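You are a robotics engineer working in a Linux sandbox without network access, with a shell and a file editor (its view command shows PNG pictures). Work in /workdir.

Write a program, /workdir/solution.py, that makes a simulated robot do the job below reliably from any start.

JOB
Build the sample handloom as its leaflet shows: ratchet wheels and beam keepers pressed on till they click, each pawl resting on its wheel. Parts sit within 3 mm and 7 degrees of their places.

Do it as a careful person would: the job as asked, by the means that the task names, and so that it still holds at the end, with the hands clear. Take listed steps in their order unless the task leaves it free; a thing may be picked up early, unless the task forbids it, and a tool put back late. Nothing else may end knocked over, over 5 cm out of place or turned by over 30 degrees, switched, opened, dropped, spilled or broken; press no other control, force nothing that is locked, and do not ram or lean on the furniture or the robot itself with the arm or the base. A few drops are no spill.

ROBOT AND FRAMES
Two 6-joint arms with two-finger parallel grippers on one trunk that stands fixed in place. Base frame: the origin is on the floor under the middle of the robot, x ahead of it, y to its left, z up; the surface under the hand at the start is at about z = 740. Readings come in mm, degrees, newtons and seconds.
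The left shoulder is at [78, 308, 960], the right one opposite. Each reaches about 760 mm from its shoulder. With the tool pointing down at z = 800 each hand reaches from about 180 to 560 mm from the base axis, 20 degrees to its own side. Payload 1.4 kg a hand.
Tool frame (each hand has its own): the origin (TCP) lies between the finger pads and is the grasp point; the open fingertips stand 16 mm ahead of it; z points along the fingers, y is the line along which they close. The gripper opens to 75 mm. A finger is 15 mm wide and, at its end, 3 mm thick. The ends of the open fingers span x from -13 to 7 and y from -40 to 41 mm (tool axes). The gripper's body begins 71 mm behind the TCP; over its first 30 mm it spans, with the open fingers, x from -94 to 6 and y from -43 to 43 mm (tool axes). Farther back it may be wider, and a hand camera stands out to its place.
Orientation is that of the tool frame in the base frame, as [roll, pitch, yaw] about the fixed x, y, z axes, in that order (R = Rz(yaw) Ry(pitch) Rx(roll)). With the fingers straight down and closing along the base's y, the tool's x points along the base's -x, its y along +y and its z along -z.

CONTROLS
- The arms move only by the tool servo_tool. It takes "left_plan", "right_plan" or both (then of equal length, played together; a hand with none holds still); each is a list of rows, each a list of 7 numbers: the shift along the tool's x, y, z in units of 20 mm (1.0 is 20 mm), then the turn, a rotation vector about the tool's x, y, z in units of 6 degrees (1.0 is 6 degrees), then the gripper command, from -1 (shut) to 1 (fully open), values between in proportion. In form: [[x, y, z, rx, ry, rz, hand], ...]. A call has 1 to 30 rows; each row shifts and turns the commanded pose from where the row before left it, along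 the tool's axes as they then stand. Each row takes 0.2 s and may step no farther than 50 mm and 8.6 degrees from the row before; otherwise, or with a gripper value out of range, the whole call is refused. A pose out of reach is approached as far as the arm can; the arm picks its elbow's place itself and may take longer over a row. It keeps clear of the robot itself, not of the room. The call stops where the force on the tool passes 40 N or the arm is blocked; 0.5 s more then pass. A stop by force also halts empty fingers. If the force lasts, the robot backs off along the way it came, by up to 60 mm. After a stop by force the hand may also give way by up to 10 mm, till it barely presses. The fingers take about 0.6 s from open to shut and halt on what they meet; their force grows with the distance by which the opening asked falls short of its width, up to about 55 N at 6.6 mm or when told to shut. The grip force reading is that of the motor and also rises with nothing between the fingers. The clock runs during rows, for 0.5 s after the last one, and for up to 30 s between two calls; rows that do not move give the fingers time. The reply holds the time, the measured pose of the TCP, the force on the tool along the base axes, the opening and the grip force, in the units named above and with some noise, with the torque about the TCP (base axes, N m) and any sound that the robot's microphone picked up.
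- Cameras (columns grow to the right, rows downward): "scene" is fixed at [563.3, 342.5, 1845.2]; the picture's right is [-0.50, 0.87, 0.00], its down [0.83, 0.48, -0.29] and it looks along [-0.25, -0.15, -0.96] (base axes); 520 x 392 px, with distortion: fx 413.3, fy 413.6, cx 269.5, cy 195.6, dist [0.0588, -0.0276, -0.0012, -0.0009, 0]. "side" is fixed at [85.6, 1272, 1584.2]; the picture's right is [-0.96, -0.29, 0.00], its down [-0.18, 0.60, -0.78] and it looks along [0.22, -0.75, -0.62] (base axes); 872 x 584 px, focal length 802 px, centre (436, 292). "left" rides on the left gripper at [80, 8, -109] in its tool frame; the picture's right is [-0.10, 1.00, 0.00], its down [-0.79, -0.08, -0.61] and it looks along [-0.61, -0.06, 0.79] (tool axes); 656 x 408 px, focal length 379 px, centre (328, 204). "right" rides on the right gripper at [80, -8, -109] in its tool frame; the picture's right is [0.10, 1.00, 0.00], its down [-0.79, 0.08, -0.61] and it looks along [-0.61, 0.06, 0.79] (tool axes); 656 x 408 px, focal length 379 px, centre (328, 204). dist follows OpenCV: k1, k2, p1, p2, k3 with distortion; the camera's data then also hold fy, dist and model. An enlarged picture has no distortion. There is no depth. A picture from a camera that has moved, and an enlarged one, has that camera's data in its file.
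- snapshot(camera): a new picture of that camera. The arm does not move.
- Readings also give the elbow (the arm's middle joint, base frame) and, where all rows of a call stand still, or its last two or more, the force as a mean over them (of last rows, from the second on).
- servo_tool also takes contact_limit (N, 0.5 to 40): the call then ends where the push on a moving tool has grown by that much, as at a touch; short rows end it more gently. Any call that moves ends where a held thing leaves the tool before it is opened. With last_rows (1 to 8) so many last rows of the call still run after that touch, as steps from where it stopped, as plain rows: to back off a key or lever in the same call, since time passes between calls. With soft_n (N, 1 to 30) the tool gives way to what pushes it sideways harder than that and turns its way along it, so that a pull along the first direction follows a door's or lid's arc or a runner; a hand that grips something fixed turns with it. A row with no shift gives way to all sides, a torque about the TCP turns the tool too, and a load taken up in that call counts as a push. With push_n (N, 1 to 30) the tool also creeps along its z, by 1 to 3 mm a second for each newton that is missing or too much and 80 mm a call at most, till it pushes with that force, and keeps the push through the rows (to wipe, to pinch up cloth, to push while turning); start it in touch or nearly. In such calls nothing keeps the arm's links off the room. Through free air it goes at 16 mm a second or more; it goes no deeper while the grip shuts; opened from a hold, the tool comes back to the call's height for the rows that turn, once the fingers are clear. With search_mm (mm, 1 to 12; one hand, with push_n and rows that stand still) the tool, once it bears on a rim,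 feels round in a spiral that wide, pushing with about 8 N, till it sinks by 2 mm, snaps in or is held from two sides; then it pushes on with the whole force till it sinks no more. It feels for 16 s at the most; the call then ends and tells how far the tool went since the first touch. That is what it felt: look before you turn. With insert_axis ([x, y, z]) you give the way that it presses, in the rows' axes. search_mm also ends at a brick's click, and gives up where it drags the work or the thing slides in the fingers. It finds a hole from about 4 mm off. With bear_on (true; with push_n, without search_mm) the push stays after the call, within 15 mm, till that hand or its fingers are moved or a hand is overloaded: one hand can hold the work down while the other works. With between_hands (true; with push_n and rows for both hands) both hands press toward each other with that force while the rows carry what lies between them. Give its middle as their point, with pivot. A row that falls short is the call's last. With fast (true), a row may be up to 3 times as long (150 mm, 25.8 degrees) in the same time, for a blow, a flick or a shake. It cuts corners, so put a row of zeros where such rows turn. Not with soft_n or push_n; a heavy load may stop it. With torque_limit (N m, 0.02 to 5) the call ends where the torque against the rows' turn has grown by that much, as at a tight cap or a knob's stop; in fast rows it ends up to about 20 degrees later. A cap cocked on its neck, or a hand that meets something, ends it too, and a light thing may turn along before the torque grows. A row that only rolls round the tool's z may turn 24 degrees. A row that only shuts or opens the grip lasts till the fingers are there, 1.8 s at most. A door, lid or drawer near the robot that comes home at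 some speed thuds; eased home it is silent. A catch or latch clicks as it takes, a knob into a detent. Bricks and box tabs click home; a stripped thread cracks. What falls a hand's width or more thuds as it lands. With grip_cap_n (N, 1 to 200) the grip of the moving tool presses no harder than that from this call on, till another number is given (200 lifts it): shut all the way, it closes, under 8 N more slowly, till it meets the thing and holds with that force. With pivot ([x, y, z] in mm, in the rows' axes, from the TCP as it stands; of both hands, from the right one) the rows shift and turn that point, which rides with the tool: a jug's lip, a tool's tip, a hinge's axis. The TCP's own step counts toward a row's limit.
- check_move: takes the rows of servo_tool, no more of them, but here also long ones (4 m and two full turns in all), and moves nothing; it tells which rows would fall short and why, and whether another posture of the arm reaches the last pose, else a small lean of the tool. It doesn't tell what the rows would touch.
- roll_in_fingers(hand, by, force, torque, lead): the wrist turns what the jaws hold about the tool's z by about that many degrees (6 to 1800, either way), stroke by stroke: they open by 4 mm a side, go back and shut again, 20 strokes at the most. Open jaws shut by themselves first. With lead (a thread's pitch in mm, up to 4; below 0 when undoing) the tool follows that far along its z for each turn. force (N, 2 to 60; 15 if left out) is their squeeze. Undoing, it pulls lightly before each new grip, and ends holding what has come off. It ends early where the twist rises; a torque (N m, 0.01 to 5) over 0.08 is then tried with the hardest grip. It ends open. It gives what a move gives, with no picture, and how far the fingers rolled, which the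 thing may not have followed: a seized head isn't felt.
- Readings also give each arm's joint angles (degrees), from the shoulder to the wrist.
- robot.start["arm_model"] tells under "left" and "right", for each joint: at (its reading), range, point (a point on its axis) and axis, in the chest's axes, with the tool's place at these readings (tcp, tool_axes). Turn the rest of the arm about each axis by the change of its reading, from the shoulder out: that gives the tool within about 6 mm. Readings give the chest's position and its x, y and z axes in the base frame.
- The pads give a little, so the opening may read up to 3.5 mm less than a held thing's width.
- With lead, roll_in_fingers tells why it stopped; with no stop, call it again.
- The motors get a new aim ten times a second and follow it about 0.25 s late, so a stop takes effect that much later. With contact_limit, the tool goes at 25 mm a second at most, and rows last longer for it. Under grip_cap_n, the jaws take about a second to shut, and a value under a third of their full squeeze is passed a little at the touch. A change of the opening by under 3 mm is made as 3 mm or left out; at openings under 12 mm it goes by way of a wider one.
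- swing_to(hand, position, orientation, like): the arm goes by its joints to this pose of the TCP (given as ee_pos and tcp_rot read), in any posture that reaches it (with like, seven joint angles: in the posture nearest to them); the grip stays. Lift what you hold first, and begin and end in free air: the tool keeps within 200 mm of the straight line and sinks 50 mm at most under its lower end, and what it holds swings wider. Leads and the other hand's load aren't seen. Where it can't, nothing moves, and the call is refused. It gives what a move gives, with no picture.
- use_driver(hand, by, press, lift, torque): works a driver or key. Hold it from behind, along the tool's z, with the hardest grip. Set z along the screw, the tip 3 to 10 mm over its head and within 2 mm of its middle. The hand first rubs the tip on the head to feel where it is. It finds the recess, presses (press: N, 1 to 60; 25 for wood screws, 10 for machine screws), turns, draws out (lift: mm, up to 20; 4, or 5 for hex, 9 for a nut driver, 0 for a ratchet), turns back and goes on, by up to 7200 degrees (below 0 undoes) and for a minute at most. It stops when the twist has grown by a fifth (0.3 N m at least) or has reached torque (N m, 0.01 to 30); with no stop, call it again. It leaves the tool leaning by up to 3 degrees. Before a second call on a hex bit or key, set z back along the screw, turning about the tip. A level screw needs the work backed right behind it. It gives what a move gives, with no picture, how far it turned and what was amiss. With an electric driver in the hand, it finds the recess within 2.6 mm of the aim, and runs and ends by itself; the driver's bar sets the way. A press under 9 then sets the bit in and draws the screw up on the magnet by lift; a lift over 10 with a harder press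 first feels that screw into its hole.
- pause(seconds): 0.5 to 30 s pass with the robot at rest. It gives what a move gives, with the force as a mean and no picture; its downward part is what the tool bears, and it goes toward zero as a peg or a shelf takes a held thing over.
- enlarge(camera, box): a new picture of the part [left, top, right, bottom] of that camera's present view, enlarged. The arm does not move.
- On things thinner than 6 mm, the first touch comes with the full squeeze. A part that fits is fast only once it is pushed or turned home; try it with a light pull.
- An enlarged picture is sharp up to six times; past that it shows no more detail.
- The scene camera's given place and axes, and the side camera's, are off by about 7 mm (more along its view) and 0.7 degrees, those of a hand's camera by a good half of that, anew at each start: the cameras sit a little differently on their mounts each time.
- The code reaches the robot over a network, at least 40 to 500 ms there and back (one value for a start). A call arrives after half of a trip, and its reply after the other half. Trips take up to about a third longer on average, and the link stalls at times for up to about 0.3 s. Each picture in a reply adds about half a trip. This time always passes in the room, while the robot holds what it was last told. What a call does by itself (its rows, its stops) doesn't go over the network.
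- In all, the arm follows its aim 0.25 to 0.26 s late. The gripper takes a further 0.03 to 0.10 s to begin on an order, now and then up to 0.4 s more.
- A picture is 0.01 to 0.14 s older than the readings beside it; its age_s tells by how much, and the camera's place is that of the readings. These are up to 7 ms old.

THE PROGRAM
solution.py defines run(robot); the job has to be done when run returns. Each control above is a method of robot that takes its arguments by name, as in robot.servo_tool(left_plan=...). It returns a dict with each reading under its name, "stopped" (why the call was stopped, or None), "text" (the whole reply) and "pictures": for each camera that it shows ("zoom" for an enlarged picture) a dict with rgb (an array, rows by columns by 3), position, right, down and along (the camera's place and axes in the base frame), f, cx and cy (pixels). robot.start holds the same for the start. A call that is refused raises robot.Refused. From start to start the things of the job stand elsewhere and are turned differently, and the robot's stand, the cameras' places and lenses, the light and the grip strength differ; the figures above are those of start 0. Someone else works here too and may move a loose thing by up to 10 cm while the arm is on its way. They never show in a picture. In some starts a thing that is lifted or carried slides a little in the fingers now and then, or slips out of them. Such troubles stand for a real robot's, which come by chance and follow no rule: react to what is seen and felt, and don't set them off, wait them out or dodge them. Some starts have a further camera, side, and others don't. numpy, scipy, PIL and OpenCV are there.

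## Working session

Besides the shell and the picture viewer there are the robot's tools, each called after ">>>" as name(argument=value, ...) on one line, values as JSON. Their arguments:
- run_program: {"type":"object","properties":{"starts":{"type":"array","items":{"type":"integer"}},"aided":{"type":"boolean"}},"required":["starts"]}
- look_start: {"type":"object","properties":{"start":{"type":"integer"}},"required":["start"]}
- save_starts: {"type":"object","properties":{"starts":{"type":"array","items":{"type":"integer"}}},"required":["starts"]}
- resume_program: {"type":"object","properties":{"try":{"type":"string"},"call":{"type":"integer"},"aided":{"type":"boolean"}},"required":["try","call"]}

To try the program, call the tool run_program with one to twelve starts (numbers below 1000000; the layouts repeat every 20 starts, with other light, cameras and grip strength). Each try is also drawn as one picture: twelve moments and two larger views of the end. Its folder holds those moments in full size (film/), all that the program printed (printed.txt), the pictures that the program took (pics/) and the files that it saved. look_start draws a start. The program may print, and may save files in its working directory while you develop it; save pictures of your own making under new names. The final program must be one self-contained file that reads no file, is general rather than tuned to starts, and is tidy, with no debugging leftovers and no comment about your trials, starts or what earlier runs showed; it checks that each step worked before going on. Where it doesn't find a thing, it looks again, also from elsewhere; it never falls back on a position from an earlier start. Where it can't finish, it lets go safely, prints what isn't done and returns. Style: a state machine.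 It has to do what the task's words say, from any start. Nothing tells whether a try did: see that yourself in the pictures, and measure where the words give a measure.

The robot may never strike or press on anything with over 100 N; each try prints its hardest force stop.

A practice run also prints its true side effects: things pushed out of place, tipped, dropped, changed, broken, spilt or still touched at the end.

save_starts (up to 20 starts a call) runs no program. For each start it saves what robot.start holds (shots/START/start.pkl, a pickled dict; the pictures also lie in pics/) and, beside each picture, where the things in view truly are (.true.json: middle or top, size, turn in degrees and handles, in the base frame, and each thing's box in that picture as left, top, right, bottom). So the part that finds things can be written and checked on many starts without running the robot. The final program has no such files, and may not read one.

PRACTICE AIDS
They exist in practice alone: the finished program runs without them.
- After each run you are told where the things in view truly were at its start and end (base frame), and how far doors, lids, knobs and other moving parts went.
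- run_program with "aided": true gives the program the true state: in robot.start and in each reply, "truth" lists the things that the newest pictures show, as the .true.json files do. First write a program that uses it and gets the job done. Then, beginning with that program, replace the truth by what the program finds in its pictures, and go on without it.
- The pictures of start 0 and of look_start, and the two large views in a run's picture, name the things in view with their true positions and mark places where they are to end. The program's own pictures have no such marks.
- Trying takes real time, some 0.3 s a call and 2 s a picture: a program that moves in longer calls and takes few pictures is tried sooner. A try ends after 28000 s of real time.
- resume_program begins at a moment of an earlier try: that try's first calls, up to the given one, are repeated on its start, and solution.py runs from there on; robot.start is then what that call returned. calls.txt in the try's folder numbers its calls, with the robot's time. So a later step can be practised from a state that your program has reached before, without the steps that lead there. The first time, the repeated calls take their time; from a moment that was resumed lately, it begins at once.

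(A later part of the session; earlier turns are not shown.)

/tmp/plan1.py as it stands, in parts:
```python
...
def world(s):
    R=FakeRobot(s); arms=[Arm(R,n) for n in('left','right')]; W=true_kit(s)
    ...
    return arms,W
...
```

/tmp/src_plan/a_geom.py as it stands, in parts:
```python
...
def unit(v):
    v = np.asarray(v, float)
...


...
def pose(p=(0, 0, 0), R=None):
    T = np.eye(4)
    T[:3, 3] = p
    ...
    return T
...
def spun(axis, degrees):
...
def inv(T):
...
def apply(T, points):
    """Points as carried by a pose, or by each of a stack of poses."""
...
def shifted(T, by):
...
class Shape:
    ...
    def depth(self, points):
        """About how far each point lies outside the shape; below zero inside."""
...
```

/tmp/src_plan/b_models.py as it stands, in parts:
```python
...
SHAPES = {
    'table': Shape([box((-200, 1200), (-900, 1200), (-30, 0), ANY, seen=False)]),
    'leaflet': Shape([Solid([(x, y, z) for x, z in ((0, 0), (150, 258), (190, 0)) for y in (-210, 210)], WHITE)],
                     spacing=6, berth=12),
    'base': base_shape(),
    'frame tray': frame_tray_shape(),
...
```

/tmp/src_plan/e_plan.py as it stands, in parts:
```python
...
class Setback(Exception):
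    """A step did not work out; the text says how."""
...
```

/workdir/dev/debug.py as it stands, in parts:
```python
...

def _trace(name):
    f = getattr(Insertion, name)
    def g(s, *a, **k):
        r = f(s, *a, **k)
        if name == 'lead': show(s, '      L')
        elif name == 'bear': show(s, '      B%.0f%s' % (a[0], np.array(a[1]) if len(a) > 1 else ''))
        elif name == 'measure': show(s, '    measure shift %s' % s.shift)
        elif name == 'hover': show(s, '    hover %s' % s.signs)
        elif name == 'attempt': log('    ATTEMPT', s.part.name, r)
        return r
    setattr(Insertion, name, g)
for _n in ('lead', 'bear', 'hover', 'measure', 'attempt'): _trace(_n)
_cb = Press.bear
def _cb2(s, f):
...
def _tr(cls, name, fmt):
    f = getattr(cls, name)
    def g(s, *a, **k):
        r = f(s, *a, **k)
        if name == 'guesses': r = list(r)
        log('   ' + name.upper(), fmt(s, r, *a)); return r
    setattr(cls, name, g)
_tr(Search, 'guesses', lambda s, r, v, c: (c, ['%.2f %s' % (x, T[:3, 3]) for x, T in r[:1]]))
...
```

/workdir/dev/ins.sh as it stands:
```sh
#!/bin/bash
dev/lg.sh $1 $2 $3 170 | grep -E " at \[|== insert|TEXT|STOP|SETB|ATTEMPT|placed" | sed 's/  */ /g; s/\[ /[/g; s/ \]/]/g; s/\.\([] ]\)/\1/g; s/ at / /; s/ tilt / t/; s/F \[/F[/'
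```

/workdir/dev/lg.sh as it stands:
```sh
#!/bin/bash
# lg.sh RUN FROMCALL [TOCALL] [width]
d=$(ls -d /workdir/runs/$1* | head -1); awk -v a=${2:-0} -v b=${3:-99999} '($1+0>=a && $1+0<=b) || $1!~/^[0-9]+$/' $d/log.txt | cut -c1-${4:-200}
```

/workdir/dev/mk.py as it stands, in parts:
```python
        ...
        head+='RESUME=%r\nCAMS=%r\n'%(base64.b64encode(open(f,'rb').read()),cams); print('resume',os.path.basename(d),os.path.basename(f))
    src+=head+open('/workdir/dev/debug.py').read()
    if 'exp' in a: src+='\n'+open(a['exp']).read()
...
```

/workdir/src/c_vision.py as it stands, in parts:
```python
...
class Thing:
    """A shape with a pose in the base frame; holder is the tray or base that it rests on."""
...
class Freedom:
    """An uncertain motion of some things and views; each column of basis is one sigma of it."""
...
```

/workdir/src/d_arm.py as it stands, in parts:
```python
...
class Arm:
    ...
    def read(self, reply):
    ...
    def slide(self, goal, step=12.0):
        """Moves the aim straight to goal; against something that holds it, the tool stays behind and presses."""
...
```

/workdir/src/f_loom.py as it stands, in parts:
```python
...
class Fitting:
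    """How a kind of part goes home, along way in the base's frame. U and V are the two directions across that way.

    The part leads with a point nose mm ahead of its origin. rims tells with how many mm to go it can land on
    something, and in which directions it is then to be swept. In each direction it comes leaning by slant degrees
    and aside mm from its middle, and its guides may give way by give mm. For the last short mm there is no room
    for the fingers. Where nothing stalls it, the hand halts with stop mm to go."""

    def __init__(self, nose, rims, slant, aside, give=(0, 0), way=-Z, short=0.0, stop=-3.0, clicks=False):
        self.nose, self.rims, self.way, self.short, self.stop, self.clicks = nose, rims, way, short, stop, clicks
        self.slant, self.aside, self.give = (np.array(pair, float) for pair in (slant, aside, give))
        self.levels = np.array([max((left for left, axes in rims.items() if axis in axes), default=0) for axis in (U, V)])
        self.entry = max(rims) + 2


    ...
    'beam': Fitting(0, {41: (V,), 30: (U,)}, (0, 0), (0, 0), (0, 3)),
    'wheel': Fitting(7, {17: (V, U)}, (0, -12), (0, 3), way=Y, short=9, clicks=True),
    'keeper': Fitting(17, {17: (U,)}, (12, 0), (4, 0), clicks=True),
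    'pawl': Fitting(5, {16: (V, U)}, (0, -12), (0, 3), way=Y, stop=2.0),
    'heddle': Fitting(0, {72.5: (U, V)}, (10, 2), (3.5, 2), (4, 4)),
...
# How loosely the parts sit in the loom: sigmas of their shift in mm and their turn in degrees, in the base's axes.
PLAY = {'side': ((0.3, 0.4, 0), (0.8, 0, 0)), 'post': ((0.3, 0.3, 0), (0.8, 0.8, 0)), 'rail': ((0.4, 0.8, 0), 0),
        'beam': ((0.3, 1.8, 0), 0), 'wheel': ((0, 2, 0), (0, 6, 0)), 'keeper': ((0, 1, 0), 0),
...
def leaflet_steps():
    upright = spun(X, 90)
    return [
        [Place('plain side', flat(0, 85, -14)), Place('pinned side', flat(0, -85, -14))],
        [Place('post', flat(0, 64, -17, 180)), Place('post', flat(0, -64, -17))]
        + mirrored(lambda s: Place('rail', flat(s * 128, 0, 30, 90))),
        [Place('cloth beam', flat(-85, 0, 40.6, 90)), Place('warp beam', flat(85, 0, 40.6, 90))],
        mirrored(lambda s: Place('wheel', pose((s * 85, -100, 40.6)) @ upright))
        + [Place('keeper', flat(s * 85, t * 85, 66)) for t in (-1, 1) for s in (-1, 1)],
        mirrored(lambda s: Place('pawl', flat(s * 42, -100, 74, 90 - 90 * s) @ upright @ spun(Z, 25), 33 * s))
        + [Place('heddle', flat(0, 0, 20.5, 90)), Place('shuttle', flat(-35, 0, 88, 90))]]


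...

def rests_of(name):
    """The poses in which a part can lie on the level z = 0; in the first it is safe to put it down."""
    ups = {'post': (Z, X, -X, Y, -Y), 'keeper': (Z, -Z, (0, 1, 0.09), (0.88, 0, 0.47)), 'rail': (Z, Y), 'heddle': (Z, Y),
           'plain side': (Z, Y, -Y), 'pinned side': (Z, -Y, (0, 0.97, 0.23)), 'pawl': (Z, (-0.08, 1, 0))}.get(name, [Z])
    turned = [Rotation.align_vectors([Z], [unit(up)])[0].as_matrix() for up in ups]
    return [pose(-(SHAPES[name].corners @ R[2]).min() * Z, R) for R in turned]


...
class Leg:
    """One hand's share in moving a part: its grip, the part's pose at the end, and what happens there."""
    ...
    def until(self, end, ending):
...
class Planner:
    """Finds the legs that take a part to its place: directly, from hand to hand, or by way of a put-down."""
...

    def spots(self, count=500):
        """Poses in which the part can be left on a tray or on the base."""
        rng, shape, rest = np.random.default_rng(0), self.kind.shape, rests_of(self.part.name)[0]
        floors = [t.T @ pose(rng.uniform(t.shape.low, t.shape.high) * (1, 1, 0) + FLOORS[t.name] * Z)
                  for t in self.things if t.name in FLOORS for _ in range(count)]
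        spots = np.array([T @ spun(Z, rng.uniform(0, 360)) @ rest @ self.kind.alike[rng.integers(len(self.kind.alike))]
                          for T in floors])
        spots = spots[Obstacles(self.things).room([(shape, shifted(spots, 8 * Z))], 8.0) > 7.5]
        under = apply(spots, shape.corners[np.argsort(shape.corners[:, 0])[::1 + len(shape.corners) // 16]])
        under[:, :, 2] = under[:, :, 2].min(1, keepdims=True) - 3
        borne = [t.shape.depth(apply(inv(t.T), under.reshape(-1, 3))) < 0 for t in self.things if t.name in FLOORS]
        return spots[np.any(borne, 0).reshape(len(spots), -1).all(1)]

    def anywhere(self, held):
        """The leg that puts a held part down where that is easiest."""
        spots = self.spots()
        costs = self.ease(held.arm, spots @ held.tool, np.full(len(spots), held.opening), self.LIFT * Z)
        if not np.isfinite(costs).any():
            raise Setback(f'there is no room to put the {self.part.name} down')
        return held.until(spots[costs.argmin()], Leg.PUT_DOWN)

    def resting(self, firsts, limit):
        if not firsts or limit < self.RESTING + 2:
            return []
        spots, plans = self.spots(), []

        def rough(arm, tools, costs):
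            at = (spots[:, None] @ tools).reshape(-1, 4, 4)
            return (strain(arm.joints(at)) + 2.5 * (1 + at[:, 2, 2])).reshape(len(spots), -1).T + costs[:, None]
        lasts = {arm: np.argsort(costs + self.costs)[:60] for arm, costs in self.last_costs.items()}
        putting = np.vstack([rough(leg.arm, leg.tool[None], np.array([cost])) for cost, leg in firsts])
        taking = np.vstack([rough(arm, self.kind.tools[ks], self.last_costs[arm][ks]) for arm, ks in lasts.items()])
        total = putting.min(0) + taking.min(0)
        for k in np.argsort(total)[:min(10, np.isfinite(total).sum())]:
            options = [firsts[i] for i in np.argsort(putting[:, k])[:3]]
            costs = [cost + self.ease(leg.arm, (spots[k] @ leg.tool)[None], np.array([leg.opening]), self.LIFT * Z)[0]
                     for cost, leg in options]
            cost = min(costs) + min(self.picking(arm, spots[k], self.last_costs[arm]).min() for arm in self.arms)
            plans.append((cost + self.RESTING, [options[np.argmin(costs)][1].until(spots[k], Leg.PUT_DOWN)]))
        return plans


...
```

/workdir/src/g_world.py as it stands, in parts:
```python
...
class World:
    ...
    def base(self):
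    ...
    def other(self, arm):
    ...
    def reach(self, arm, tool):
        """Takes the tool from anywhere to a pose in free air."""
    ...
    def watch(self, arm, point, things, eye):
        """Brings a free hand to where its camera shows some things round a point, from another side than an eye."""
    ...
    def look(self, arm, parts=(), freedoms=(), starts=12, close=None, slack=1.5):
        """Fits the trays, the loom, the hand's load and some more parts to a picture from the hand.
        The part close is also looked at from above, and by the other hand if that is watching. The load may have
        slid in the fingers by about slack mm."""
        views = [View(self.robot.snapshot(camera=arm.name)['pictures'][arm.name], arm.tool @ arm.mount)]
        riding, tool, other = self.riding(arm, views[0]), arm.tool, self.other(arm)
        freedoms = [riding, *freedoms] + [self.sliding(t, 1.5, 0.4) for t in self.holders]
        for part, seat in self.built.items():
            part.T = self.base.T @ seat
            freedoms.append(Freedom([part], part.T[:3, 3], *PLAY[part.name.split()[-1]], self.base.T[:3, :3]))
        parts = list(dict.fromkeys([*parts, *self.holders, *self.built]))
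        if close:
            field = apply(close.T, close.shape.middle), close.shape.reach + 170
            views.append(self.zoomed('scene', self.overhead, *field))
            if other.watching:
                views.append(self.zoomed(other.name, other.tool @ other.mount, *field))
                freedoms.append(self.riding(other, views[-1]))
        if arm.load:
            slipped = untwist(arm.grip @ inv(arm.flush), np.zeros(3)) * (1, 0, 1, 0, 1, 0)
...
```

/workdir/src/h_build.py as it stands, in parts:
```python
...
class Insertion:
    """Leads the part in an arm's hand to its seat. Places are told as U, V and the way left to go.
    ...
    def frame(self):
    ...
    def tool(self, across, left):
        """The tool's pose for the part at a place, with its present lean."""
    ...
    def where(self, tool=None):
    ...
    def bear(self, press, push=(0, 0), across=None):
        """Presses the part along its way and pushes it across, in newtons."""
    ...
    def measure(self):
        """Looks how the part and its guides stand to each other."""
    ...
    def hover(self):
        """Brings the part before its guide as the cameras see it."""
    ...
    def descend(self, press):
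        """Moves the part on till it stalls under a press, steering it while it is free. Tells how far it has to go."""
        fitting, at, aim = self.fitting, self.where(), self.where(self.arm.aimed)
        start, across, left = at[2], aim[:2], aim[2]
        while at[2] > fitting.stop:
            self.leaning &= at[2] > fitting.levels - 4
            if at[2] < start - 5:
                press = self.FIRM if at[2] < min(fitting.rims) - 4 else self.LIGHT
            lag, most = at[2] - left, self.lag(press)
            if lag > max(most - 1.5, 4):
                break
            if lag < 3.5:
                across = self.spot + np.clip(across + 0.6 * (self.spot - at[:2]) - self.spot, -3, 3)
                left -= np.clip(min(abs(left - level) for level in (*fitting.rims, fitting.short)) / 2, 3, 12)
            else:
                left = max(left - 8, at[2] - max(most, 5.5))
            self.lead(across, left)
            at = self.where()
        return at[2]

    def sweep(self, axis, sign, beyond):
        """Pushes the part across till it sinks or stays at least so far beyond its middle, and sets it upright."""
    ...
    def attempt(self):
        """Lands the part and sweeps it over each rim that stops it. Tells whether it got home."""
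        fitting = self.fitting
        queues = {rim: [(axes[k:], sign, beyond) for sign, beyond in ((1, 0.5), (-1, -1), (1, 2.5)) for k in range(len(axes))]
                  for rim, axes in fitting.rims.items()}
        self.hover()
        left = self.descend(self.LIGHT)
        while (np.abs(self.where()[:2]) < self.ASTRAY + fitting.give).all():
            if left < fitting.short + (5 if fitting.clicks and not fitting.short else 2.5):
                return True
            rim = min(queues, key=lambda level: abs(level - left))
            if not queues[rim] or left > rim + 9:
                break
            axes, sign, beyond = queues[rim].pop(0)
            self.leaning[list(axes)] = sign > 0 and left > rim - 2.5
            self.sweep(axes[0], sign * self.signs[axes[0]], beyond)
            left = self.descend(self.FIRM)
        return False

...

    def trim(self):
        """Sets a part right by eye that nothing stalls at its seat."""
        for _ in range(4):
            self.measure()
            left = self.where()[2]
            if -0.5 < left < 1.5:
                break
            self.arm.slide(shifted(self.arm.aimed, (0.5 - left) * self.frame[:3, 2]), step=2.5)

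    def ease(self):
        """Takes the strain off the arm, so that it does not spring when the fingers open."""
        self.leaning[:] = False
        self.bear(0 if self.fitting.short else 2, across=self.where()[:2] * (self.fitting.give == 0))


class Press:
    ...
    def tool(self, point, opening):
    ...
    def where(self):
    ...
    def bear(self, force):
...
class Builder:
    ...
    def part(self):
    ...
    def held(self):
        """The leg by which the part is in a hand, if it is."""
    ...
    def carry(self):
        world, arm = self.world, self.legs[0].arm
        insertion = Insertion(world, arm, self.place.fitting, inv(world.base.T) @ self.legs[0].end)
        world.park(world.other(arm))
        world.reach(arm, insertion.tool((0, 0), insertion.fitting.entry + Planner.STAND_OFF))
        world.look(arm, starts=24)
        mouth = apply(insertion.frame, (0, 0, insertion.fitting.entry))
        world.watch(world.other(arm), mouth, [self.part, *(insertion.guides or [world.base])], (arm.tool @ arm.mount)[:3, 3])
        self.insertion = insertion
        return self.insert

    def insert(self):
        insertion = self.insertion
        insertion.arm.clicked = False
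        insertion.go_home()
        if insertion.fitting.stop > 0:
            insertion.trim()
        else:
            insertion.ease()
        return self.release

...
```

>>> resume_program(try="038_start0", call=1251)

```text
start 0: the program ran to its end; ended at 1615 s after 3 calls; force stops 0; side effects: sampler pawl1 is still touched; picture: runs/039_start0/film.png
truly, at the start (base frame, mm): loom base middle [345.0, 172.0, 751.0], turned -89.0 degrees; pinned loom side middle [328.0, 560.0, 801.0], turned 3.0 degrees; cross rail middle [330.0, 512.0, 771.0], turned 3.0 degrees; cloth beam middle [358.0, -59.0, 772.0], turned -93.0 degrees; pawl middle [380.0, -223.0, 751.0], turned -3.0 degrees; heddle post middle [215.0, 397.0, 804.0], turned -87.0 degrees; plain loom side middle [325.0, 614.0, 801.0], turned 3.0 degrees; cross rail middle [333.0, 470.0, 771.0], turned 3.0 degrees; warp beam middle [355.0, -123.0, 772.0], turned -93.0 degrees; pawl middle [458.0, -227.0, 751.0], turned -3.0 degrees; heddle post middle [459.0, 411.0, 804.0], turned -87.0 degrees; heddle middle [335.0, 428.0, 794.0], turned 3.0 degrees; sample shuttle middle [352.0, -171.0, 755.0], turned -93.0 degrees; beam keeper middle [201.0, -278.0, 760.0], turned 171.0 degrees; beam keeper middle [312.0, -267.0, 764.0], turned -3.0 degrees; beam keeper middle [356.0, -289.0, 765.0], turned -3.0 degrees
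truly, at the end (base frame, mm): loom base middle [346.0, 172.0, 751.0], turned -89.0 degrees; pinned loom side middle [254.0, 170.0, 801.0], turned -89.0 degrees; cross rail middle [347.0, 301.0, 815.0], turned 1.0 degrees; cloth beam middle [348.0, 258.0, 804.0], turned -89.0 degrees; pawl middle [249.0, 235.0, 832.0], turned 94.0 degrees; heddle post middle [410.0, 174.0, 800.0], turned -89.0 degrees; plain loom side middle [434.0, 174.0, 801.0], turned -89.0 degrees; cross rail middle [351.0, 44.0, 815.0], turned 1.0 degrees; warp beam middle [351.0, 88.0, 804.0], turned -89.0 degrees; pawl middle [236.0, 111.0, 840.0], turned -88.0 degrees; heddle post middle [283.0, 171.0, 800.0], turned 91.0 degrees; heddle middle [335.0, 428.0, 794.0], turned 3.0 degrees; sample shuttle middle [352.0, -171.0, 755.0], turned -93.0 degrees; beam keeper middle [264.0, 256.0, 826.0], turned 91.0 degrees; beam keeper middle [267.0, 86.0, 826.0], turned 91.0 degrees; beam keeper middle [356.0, -289.0, 764.0], turned -3.0 degrees
[ WARN:0@125.559] global loadsave.cpp:1063 imwrite_ Unsupported depth image for selected encoder is fallbacked to CV_8U.
```

```bash
cd /workdir && python3 dev/zv.py 039 3 520
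```

```text
(no output)
```

View /workdir/v/a.png

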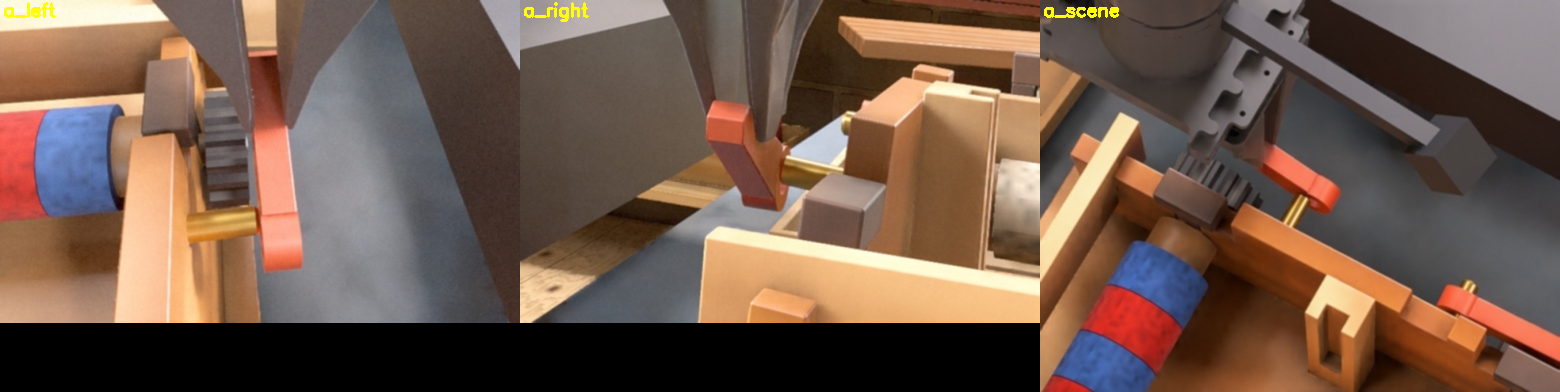

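```bash
cd /workdir
cat > dev/ed.py <<'E'
def sub(f,a,b,n=1):
    f='/workdir/'+f; s=open(f).read(); assert s.count(a)>=1,(f,a); open(f,'w').write(s.replace(a,b) if n==0 else s.replace(a,b,n))
def cut(f,a,b,new):
    f='/workdir/'+f; s=open(f).read(); i=s.index(a); j=s.index(b,i) if b else len(s); open(f,'w').write(s[:i]+new+s[j:])
A,B,C,D,E,F,G,H=['src/'+x+'.py' for x in 'a_geom b_models c_vision d_arm e_plan f_loom g_world h_build'.split()]
E
python3 - <<'X'
exec(open('dev/ed.py').read())
sub(F,"    for the fingers. Where nothing stalls it, the hand halts with stop mm to go.\"\"\"","    for the fingers to open.\"\"\"")
sub(F,"short=0.0, stop=-3.0, clicks=False):","short=0.0, clicks=False):")
sub(F,"self.nose, self.rims, self.way, self.short, self.stop, self.clicks = nose, rims, way, short, stop, clicks","self.nose, self.rims, self.way, self.short, self.clicks = nose, rims, way, short, clicks")
sub(F,"Fitting(7, {17: (V, U)}","Fitting(7, {17: (V,)}")
sub(F,"Fitting(5, {16: (V, U)}, (0, -12), (0, 3), way=Y, stop=2.0)","Fitting(5, {16: (V,)}, (0, -12), (0, 3), way=Y, short=7)")
sub(F,"spun(Z, 25), 33 * s)","spun(Z, 2), 10 * s)")
sub(F,"'side': ((0.3, 0.4, 0), (0.8, 0, 0))","'side': ((0.3, 0.4, 0), (1.5, 0, 0))")
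sub(F,'''    def spots(self, count=500):
        """Poses in which the part can be left on a tray or on the base."""
        rng, shape, rest = np.random.default_rng(0), self.kind.shape, rests_of(self.part.name)[0]
''','''    def spots(self, rest, count=500):
        """Poses in which the part can be left on a tray or on the base, lying as it does in the pose rest."""
        rng, shape = np.random.default_rng(0), self.kind.shape
''')
sub(F,"spots, plans = self.spots(), []","spots, plans = self.spots(rests_of(self.part.name)[0]), []")
cut(F,"        spots = self.spots()\n","    def resting(",'''        for rest in rests_of(self.part.name) + [lying(self.kind.shape, self.part.T[:3, :3])]:
            spots = self.spots(rest)
            costs = self.ease(held.arm, spots @ held.tool, np.full(len(spots), held.opening), self.LIFT * Z)
            if np.isfinite(costs).any():
                return held.until(spots[costs.argmin()], Leg.PUT_DOWN)
        raise Setback(f'there is no room to put the {self.part.name} down')

''')
sub(F,'''    turned = [Rotation.align_vectors([Z], [unit(up)])[0].as_matrix() for up in ups]
    return [pose(-(SHAPES[name].corners @ R[2]).min() * Z, R) for R in turned]''','''    return [lying(SHAPES[name], Rotation.align_vectors([Z], [unit(up)])[0].as_matrix()) for up in ups]''')
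sub(F,"def rests_of(name):",'''def lying(shape, R):
    return pose(-(shape.corners @ R[2]).min() * Z, R)


def rests_of(name):''')
sub(G,'''        parts = list(dict.fromkeys(''','''        rocking = [t for t in self.built if not t.name.endswith(('side', 'post', 'heddle'))]
        freedoms.append(Freedom(rocking, self.base.T[:3, 3], (0, 1.5, 0), 0, self.base.T[:3, :3]))
        parts = list(dict.fromkeys(''')
sub(H,"while at[2] > fitting.stop:","while at[2] > -3:")
cut(H,"    def trim(self):","    def ease(self):","")
sub(H,'''        self.bear(0 if self.fitting.short else 2, across=self.where()[:2] * (self.fitting.give == 0))
''','''        self.bear(2, across=self.where()[:2] * (self.fitting.give == 0))


class Threading(Insertion):
    """Leads a wheel or a pawl onto its pin, till the inner finger meets the loom.

    The loom's frame rocks away by some mm under the lightest push, so only the cameras tell how far the part is on."""

    ROCK = 7.0

    def attempt(self):
        self.hover()
        self.shift = self.shift - self.ROCK * self.frame[:3, 2]
        self.descend(self.LIGHT)
        self.measure()
        if np.abs(self.where()[:2]).max() > self.ASTRAY:
            return False
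        self.sweep(V, self.signs[V], 0.5)
        for press in (3, 4, 5, 6, 7, 7):
            self.bear(press)
        self.measure()
        at = self.where()
        return at[2] < self.fitting.short and np.linalg.norm(at[:2]) < self.ASTRAY

    def ease(self):
        self.bear(0)
        self.arm.slide(shifted(self.arm.aimed, 0.5 * self.ROCK * self.frame[:3, 2]))
''')
sub(H,"if left < fitting.short + (5 if fitting.clicks and not fitting.short else 2.5):","if left < (5 if fitting.clicks else 2.5):")
sub(H,'''        if insertion.fitting.stop > 0:
            insertion.trim()
        else:
            insertion.ease()
''','''        insertion.ease()
''')
sub(H,'''        insertion = Insertion(world, arm, self.place.fitting, inv(world.base.T) @ self.legs[0].end)
''','''        fitting, end = self.place.fitting, self.legs[0].end
        insertion = (Threading if fitting.way[1] else Insertion)(world, arm, fitting, inv(world.base.T) @ end)
''')
cut(H,"        world.reach(arm, insertion.tool((0, 0)","        self.insertion = insertion",'''        world.reach(arm, insertion.tool((0, 0), fitting.entry + Planner.STAND_OFF))
        world.look(arm, starts=24)
        sought = [self.part, Thing(self.part.name, self.part.shape, end), *(insertion.guides or [world.base])]
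        world.watch(world.other(arm), apply(insertion.frame, (0, 0, fitting.entry)), sought, (arm.tool @ arm.mount)[:3, 3])
''')
sub('dev/debug.py',"for _n in ('lead', 'bear', 'hover', 'measure', 'attempt'): _trace(_n)","for _n in ('lead', 'bear', 'hover', 'measure', 'attempt'): _trace(_n)\n_trace('attempt', Threading)")
sub('dev/debug.py',"def _trace(name):\n    f = getattr(Insertion, name)","def _trace(name, cls=Insertion):\n    f = getattr(cls, name)")
sub('dev/debug.py',"    setattr(Insertion, name, g)","    setattr(cls, name, g)")
X
python3 dev/mk.py resume=038_start0:1228_plan "stop=s.setbacks>0"; tail -n +16 /tmp/plan_all.txt | cut -c1-160
```

```text
resume 038_start0 state1228_plan.pk
2416 lines
7   90 pla L0|pin L0|pos L6|pos L1|rai L0|rai L2|clo RL8|war RL8|whe RL8|whe RL8|kee R_8|kee L5|kee R2|kee R_8|paw RL6|paw RL6|hed L0|shu L1 15s
8 -174 pla LR10|pin inf|pos L1|pos L2|rai L0|rai L2|clo L1|war L1|whe RL8|whe inf|kee R_8|kee R_8|kee R_8|kee R1|paw RL6|paw RL7|hed L0|shu L2 11s
8    6 pla L0|pin L0|pos L2|pos L1|rai L0|rai L3|clo L2|war RL8|whe RL10|whe inf|kee R8|kee R_8|kee R_8|kee R_8|paw RL7|paw RL7|hed L0|shu L2 13s
9  -86 pla L0|pin L0|pos L1|pos L_7|rai L0|rai L2|clo L1|war L1|whe RL8|whe RL8|kee R_8|kee R1|kee R_8|kee R_8|paw RL6|paw RL6|hed L0|shu L3 15s
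9   93 pla L3|pin L1|pos L_7|pos L1|rai L0|rai L2|clo RL8|war RL8|whe inf|whe RL8|kee R_8|kee R_8|kee R1|kee R_8|paw RL8|paw RL7|hed L0|shu L3 16s
10  -90 pla L0|pin L0|pos L1|pos L_7|rai L0|rai L2|clo L1|war L1|whe RL8|whe RL8|kee L4|kee R3|kee L4|kee R5|paw RL6|paw RL6|hed L0|shu L1 8s
10   90 pla L2|pin L0|pos L4|pos L1|rai L0|rai L2|clo RL8|war RL8|whe RL8|whe RL8|kee L4|kee L5|kee R1|kee R_8|paw RL6|paw RL6|hed L0|shu L1 15s
11  -88 pla inf|pin L0|pos L1|pos L_8|rai L0|rai L_10|clo L1|war L1|whe RL8|whe RL8|kee R_8|kee R5|kee inf|kee inf|paw RL6|paw RL9|hed L0|shu L4 13s
11   92 pla L3|pin inf|pos L_7|pos L1|rai L0|rai L3|clo RL9|war RL8|whe inf|whe inf|kee inf|kee inf|kee R5|kee R_8|paw inf|paw inf|hed L0|shu L4 14s
12 -178 pla L5|pin inf|pos L1|pos L1|rai L0|rai L2|clo L1|war L1|whe RL8|whe inf|kee L2|kee L4|kee L3|kee R2|paw RL6|paw RL8|hed L0|shu L1 8s
12    2 pla L0|pin L0|pos L1|pos L1|rai L0|rai L2|clo L1|war L1|whe LR10|whe RL8|kee L2|kee L4|kee R_8|kee R_8|paw RL7|paw RL6|hed L0|shu L1 13s
13  -88 pla L0|pin L0|pos L1|pos L_7|rai L0|rai L2|clo L1|war L1|whe RL8|whe RL8|kee R_8|kee R1|kee R_8|kee R5|paw RL6|paw RL6|hed L0|shu L5 14s
13   92 pla L_7|pin L2|pos L_7|pos L1|rai L0|rai L2|clo RL8|war RL8|whe inf|whe RL8|kee R_8|kee R_8|kee R1|kee R_8|paw RL8|paw RL7|hed L0|shu R4 20s
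14  166 pla inf|pin inf|pos L1|pos L1|rai L2|rai L2|clo L1|war L1|whe inf|whe RL10|kee R_8|kee R_8|kee R7|kee R7|paw RL7|paw RL10|hed L0|shu L1 13s
14  -14 pla L1|pin L0|pos L1|pos L1|rai L0|rai L3|clo L1|war L1|whe RL10|whe RL9|kee L5|kee R7|kee R_8|kee R_8|paw RL7|paw RL9|hed L0|shu L1 14s
15  -93 pla L0|pin L0|pos L1|pos L_7|rai L0|rai L2|clo L1|war L1|whe RL8|whe RL8|kee L8|kee L3|kee R_8|kee R_8|paw RL6|paw RL6|hed L0|shu L1 11s
15   87 pla L1|pin L0|pos L5|pos L1|rai L0|rai L2|clo RL8|war RL8|whe RL9|whe RL8|kee L8|kee L3|kee R2|kee R_8|paw RL7|paw RL7|hed L0|shu L1 14s
16  -12 pla L1|pin L0|pos L1|pos L1|rai L0|rai inf|clo L1|war L1|whe RL10|whe inf|kee R4|kee R9|kee R_8|kee R_9|paw RL7|paw RL10|hed LR9|shu L4 11s
Traceback (most recent call last):
  File "/tmp/plan1.py", line 13, in <module>
    c,legs=Planner(arms,W,part,pl,base).plan()
           ~~~~~~~~~~~~~~~~~~~~~~~~~~~~~~~~~^^
  File "/tmp/src_plan/f_loom.py", line 204, in plan
    plans += planning(firsts, min(cost for cost, _ in plans))
             ~~~~~~~~^^^^^^^^^^^^^^^^^^^^^^^^^^^^^^^^^^^^^^^^
  File "/tmp/src_plan/f_loom.py", line 262, in resting
    spots, plans = self.spots(), []
                   ~~~~~~~~~~^^
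  File "/tmp/src_plan/f_loom.py", line 257, in spots
    return spots[np.any(borne, 0).reshape(len(spots), -1).all(1)]
                 ~~~~~~~~~~~~~~~~~~~~~~~~^^^^^^^^^^^^^^^^
ValueError: cannot reshape array of size 0 into shape (0,newaxis)
```

>>> resume_program(try="038_start0", call=1228)

```text
start 0: the program ran to its end; ended at 1648 s after 66 calls; force stops 0; side effects: none; picture: runs/040_start0/film.png
truly, at the start (base frame, mm): loom base middle [345.0, 172.0, 751.0], turned -89.0 degrees; pinned loom side middle [328.0, 560.0, 801.0], turned 3.0 degrees; cross rail middle [330.0, 512.0, 771.0], turned 3.0 degrees; cloth beam middle [358.0, -59.0, 772.0], turned -93.0 degrees; pawl middle [380.0, -223.0, 751.0], turned -3.0 degrees; heddle post middle [215.0, 397.0, 804.0], turned -87.0 degrees; plain loom side middle [325.0, 614.0, 801.0], turned 3.0 degrees; cross rail middle [333.0, 470.0, 771.0], turned 3.0 degrees; warp beam middle [355.0, -123.0, 772.0], turned -93.0 degrees; pawl middle [458.0, -227.0, 751.0], turned -3.0 degrees; heddle post middle [459.0, 411.0, 804.0], turned -87.0 degrees; heddle middle [335.0, 428.0, 794.0], turned 3.0 degrees; sample shuttle middle [352.0, -171.0, 755.0], turned -93.0 degrees; beam keeper middle [201.0, -278.0, 760.0], turned 171.0 degrees; beam keeper middle [312.0, -267.0, 764.0], turned -3.0 degrees; beam keeper middle [356.0, -289.0, 765.0], turned -3.0 degrees
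truly, at the end (base frame, mm): loom base middle [347.0, 172.0, 751.0], turned -89.0 degrees; pinned loom side middle [252.0, 169.0, 801.0], turned -89.0 degrees; cross rail middle [343.0, 300.0, 814.0], turned 2.0 degrees; cloth beam middle [345.0, 257.0, 803.0], turned -88.0 degrees; pawl middle [244.0, 234.0, 830.0], turned 91.0 degrees; heddle post middle [411.0, 174.0, 800.0], turned -89.0 degrees; plain loom side middle [431.0, 175.0, 801.0], turned -89.0 degrees; cross rail middle [349.0, 44.0, 814.0], turned 2.0 degrees; warp beam middle [349.0, 87.0, 803.0], turned -88.0 degrees; pawl middle [246.0, 104.0, 831.0], turned -89.0 degrees; heddle post middle [283.0, 170.0, 800.0], turned 91.0 degrees; heddle middle [335.0, 428.0, 794.0], turned 3.0 degrees; sample shuttle middle [352.0, -171.0, 755.0], turned -93.0 degrees; beam keeper middle [259.0, 254.0, 826.0], turned 92.0 degrees; beam keeper middle [264.0, 84.0, 826.0], turned 91.0 degrees; beam keeper middle [356.0, -289.0, 764.0], turned -3.0 degrees
Setback: the pawl is not in its place.
```

```bash
cd /workdir && dev/ins.sh 040 1228 1300 | cut -c1-120; dev/lg.sh 040 1283 1300 330 | grep fit | sed 's/  */ /g'; tail -7 runs/040_start0/piclist.txt | tr '\n' ' '; python3 dev/fv.py 040 3 520 $(tail -9 runs/040_start0/piclist.txt)
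```

```text
1231 == insert pawl clock 1584 real 9
1234 measure shift [-0.8 -0.1 -0.3] [-0.3 3 28] t[-10.9 -0.6 0.3] F[-2.2 -0.2 2.4] 
1235 hover [-1 -1] [-1 3.7 25.6] t[-11.6 0.1 0.3] F[-3.6 0.1 2.4] 
1236 L [1.1 2.8 24.9] t[-11.6 0.2 0.5] F[-1.5 -0.8 1.2] 
1237 L [0.4 3.3 22] t[-11.7 0.2 0.6] F[-1.9 0.2 2.2] 
1238 L [-0.3 3.7 20] t[-11.9 0.5 0.3] F[2.5 0.7 1] 
1239 L [-1 3.7 18.9] t[-12.1 0.6 0.3] F[-1 0.6 2.5] 
1240 L [-2.5 4.1 16.3] t[-13.3 1 -0.4] F[-4.7 0.1 6.6] 
1241 L [-2.5 4.2 15.3] t[-14.2 1.8 -0.3] F[-1.4 1.2 5.4] 
1242 L [-2.9 5.1 15] t[-15.1 2.4 -0.6] F[-1.6 -1.3 5.5] 
1244 measure shift [5.2 0.1 1.1] [-2.9 3.5 15.5] t[-15.2 2.2 -1.3] F[-1.6 -1.3 5.5] 
1245 B4[-0 -1.5] [-3.2 1.9 15.8] t[-12.1 0 0.1] F[3 1.2 1.3] 
1246 B4[-0 -2.7] [-2.5 0.8 16.1] t[-12.1 0 0.3] F[1.5 1.6 2.1] 
1247 B4[-0 -3.9] [-1.9 -0.7 15.9] t[-12.2 -0.1 0.6] F[0.5 1.5 2.3] 
1248 L [-3.6 -1.6 16.3] t[-4.4 2 -0.1] F[5.7 -0.1 -0.7] 
1249 B3 [-4.2 -2.2 17.2] t[-0.7 0.3 -0] F[2.4 -0.4 1.2] 
1250 B4 [-3.9 -2.7 16.6] t[-0.1 0.2 0.7] F[0.4 1 3.6] 
1251 B5 [-3.7 -2.6 16.2] t[0.1 -0.1 0.6] F[-0.8 -0.1 5] 
1252 B6 [-3.2 -2.9 15.8] t[0.3 -0.2 0.4] F[-0.8 0.4 5.6] 
1253 B7 [-2.9 -3 15.3] t[0.1 -0.3 0.2] F[5.6 0.4 4.1] 
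1254 B7 [-3.1 -3.1 15.4] t[0.1 -0.3 0.1] F[1.8 0.5 5.9] 
1256 measure shift [5.5 -0.1 1.3] [-4.6 -2.1 16.6] t[-0.1 -0.1 -1.1] F[1.8 0.5 5.9] 
1256 ATTEMPT pawl False
1257 B0 [-8 -3.2 20.3] t[-0.6 0.4 -0.5] F[5.5 0.5 -1] 
1258 L [-9.9 -4.8 26.9] t[-0.1 0.2 -0.1] F[2.1 -0.8 -0.3] 
1261 measure shift [-0.3 -0.1 -0.1] [-0.1 2.1 21.3] t[-4.9 -0.1 2.3] F[-2.5 -0.1 1.2] 
1263 hover [-1 -1] [0.6 3.2 25.8] t[-5.9 -0.3 0.2] F[-1.7 -0.5 0.4] 
1264 L [-0.2 2.9 26] t[-6.1 -0 0.2] F[-2.2 0.4 1.2] 
1265 L [0.7 2.1 21.8] t[-6.1 -0 0.3] F[-1.8 -0.3 2.2] 
1266 L [0.5 3.5 19.8] t[-6.2 0.3 0.1] F[-0.8 -0.4 1.9] 
1267 L [-0.9 3.5 17.7] t[-6.2 0.6 0.2] F[-0.7 -1 2.2] 
1268 L [-0.7 4.1 17] t[-6.6 0.7 0] F[-2.5 0.2 2.8] 
1269 L [-1.1 4.4 16.2] t[-7.6 1.5 -0.3] F[-0.8 -0.5 3.9] 
1270 L [-0.9 4.2 15.6] t[-9.4 2.5 -0.1] F[-1.1 0.2 5.3] 
1271 L [-1 4.2 15.5] t[-9.4 2.5 -0.1] F[-1.1 0.5 6.5] 
1273 measure shift [5.5 0.1 1.1] [-0.8 3 15.9] t[-9.8 2.5 -0.4] F[-1.1 0.5 6.5] 
1274 B4[-0 -1.6] [-0.6 1.1 16] t[-6.7 0.3 0.1] F[2.4 0.8 1.7] 
1275 B4[-0 -2.9] [-0.3 -0.6 16.1] t[-6.6 0.4 0.3] F[-0.8 0.4 3.2] 
1276 B4[-0 -4.1] [0.9 -2.2 16] t[-6.6 0.4 0.3] F[-2 1.3 4.2] 
1277 B4[-0 -5.4] [2.1 -6.6 7.3] t[-4.9 -0.6 0.8] F[-1.4 -0.1 -0.1] 
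1278 L [0.9 -5.8 2.8] t[-3.6 0.1 -0.2] F[-2.3 0.9 5.3] 
1279 B3 [1 -5.7 2.1] t[-0.8 -0.5 -0.4] F[0.6 -0.6 1.2] 
1280 B4 [1 -5.8 1.6] t[-0.4 -0.5 -0.4] F[-2.7 -0.5 4.5] 
1281 B5 [1.7 -6 0.9] t[-0.2 -0.6 -0.2] F[2 -0.1 4.3] 
1282 B6 [2.1 -6.1 -0.1] t[-0.3 -0.9 -0.1] F[2.5 0.3 5.6] 
1283 B7 [2.3 -6.3 -0.8] t[-0.4 -0.9 -0.2] F[-5 -0 9.9] 
1284 B7 [2.9 -6.3 -2.2] t[-0.4 -1.2 -0.1] F[0.8 0.1 6.8] 
1286 measure shift [5.3 -0 1.2] [0.1 -5.9 0.8] t[-0.7 -1.4 -0.6] F[0.7 0.1 6.8] 
1286 ATTEMPT pawl True
1287 B0 [-1.5 -4.9 4.8] t[-1.2 -0.2 -0.6] F[-0.8 -0.2 3.5] 
1294 SETBACK the pawl is not in its place
1294 placed 4.6 4.7
1286 fit 166 sc 450 cam [-1.2 0.5 0.6] 0.5 | fittings tray 0.69/215 [-0.1 0. 0. ] 0.1 | base 0.73/130 [ 1. -0.5 0. ] 0.4 | pinned side 0.83/236 | post 0.84/131 | rail 1.00/309 | cloth beam 0.62/21 | warp beam 0.86/320 | wheel 1.00/2 | wheel 0.82/17 | keeper 0.60/45 | keeper 0.61/103 | pawl 0.64/67 | pawl 0.94
1292 fit 167 sc 507 cam [ 3.3 0.6 -0.8] 0.6 | pawl 0.87/208 [-2.9 -0.8 -1.8] 4.7 | fittings tray 0.73/271 [-0.4 -0.1 0. ] 0.2 | base 0.76/92 | plain side 1.00/2 | pinned side 0.84/243 | post 0.90/138 | rail 0.98/324 | cloth beam 0.57/23 | warp beam 0.89/316 | wheel 0.97/32 | keeper 0.72/50 | keeper 0.66/131 | pawl
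1294 fit 168 sc 510 cam [ 0.4 1.4 -1.1] 0.2 | pawl 0.85/208 [-3.1 -0.8 -1.8] 4.7 | fittings tray 0.74/270 [ 0. -0. 0.] 0.0 | base 0.75/92 | plain side 1.00/2 | pinned side 0.84/243 | post 0.91/138 | rail 0.97/325 | cloth beam 0.57/23 | warp beam 0.87/316 | wheel 0.97/32 | keeper 0.72/50 | keeper 0.67/131 | pawl 0.
1273 1285 1286 1291 1292 1293 1294 
```

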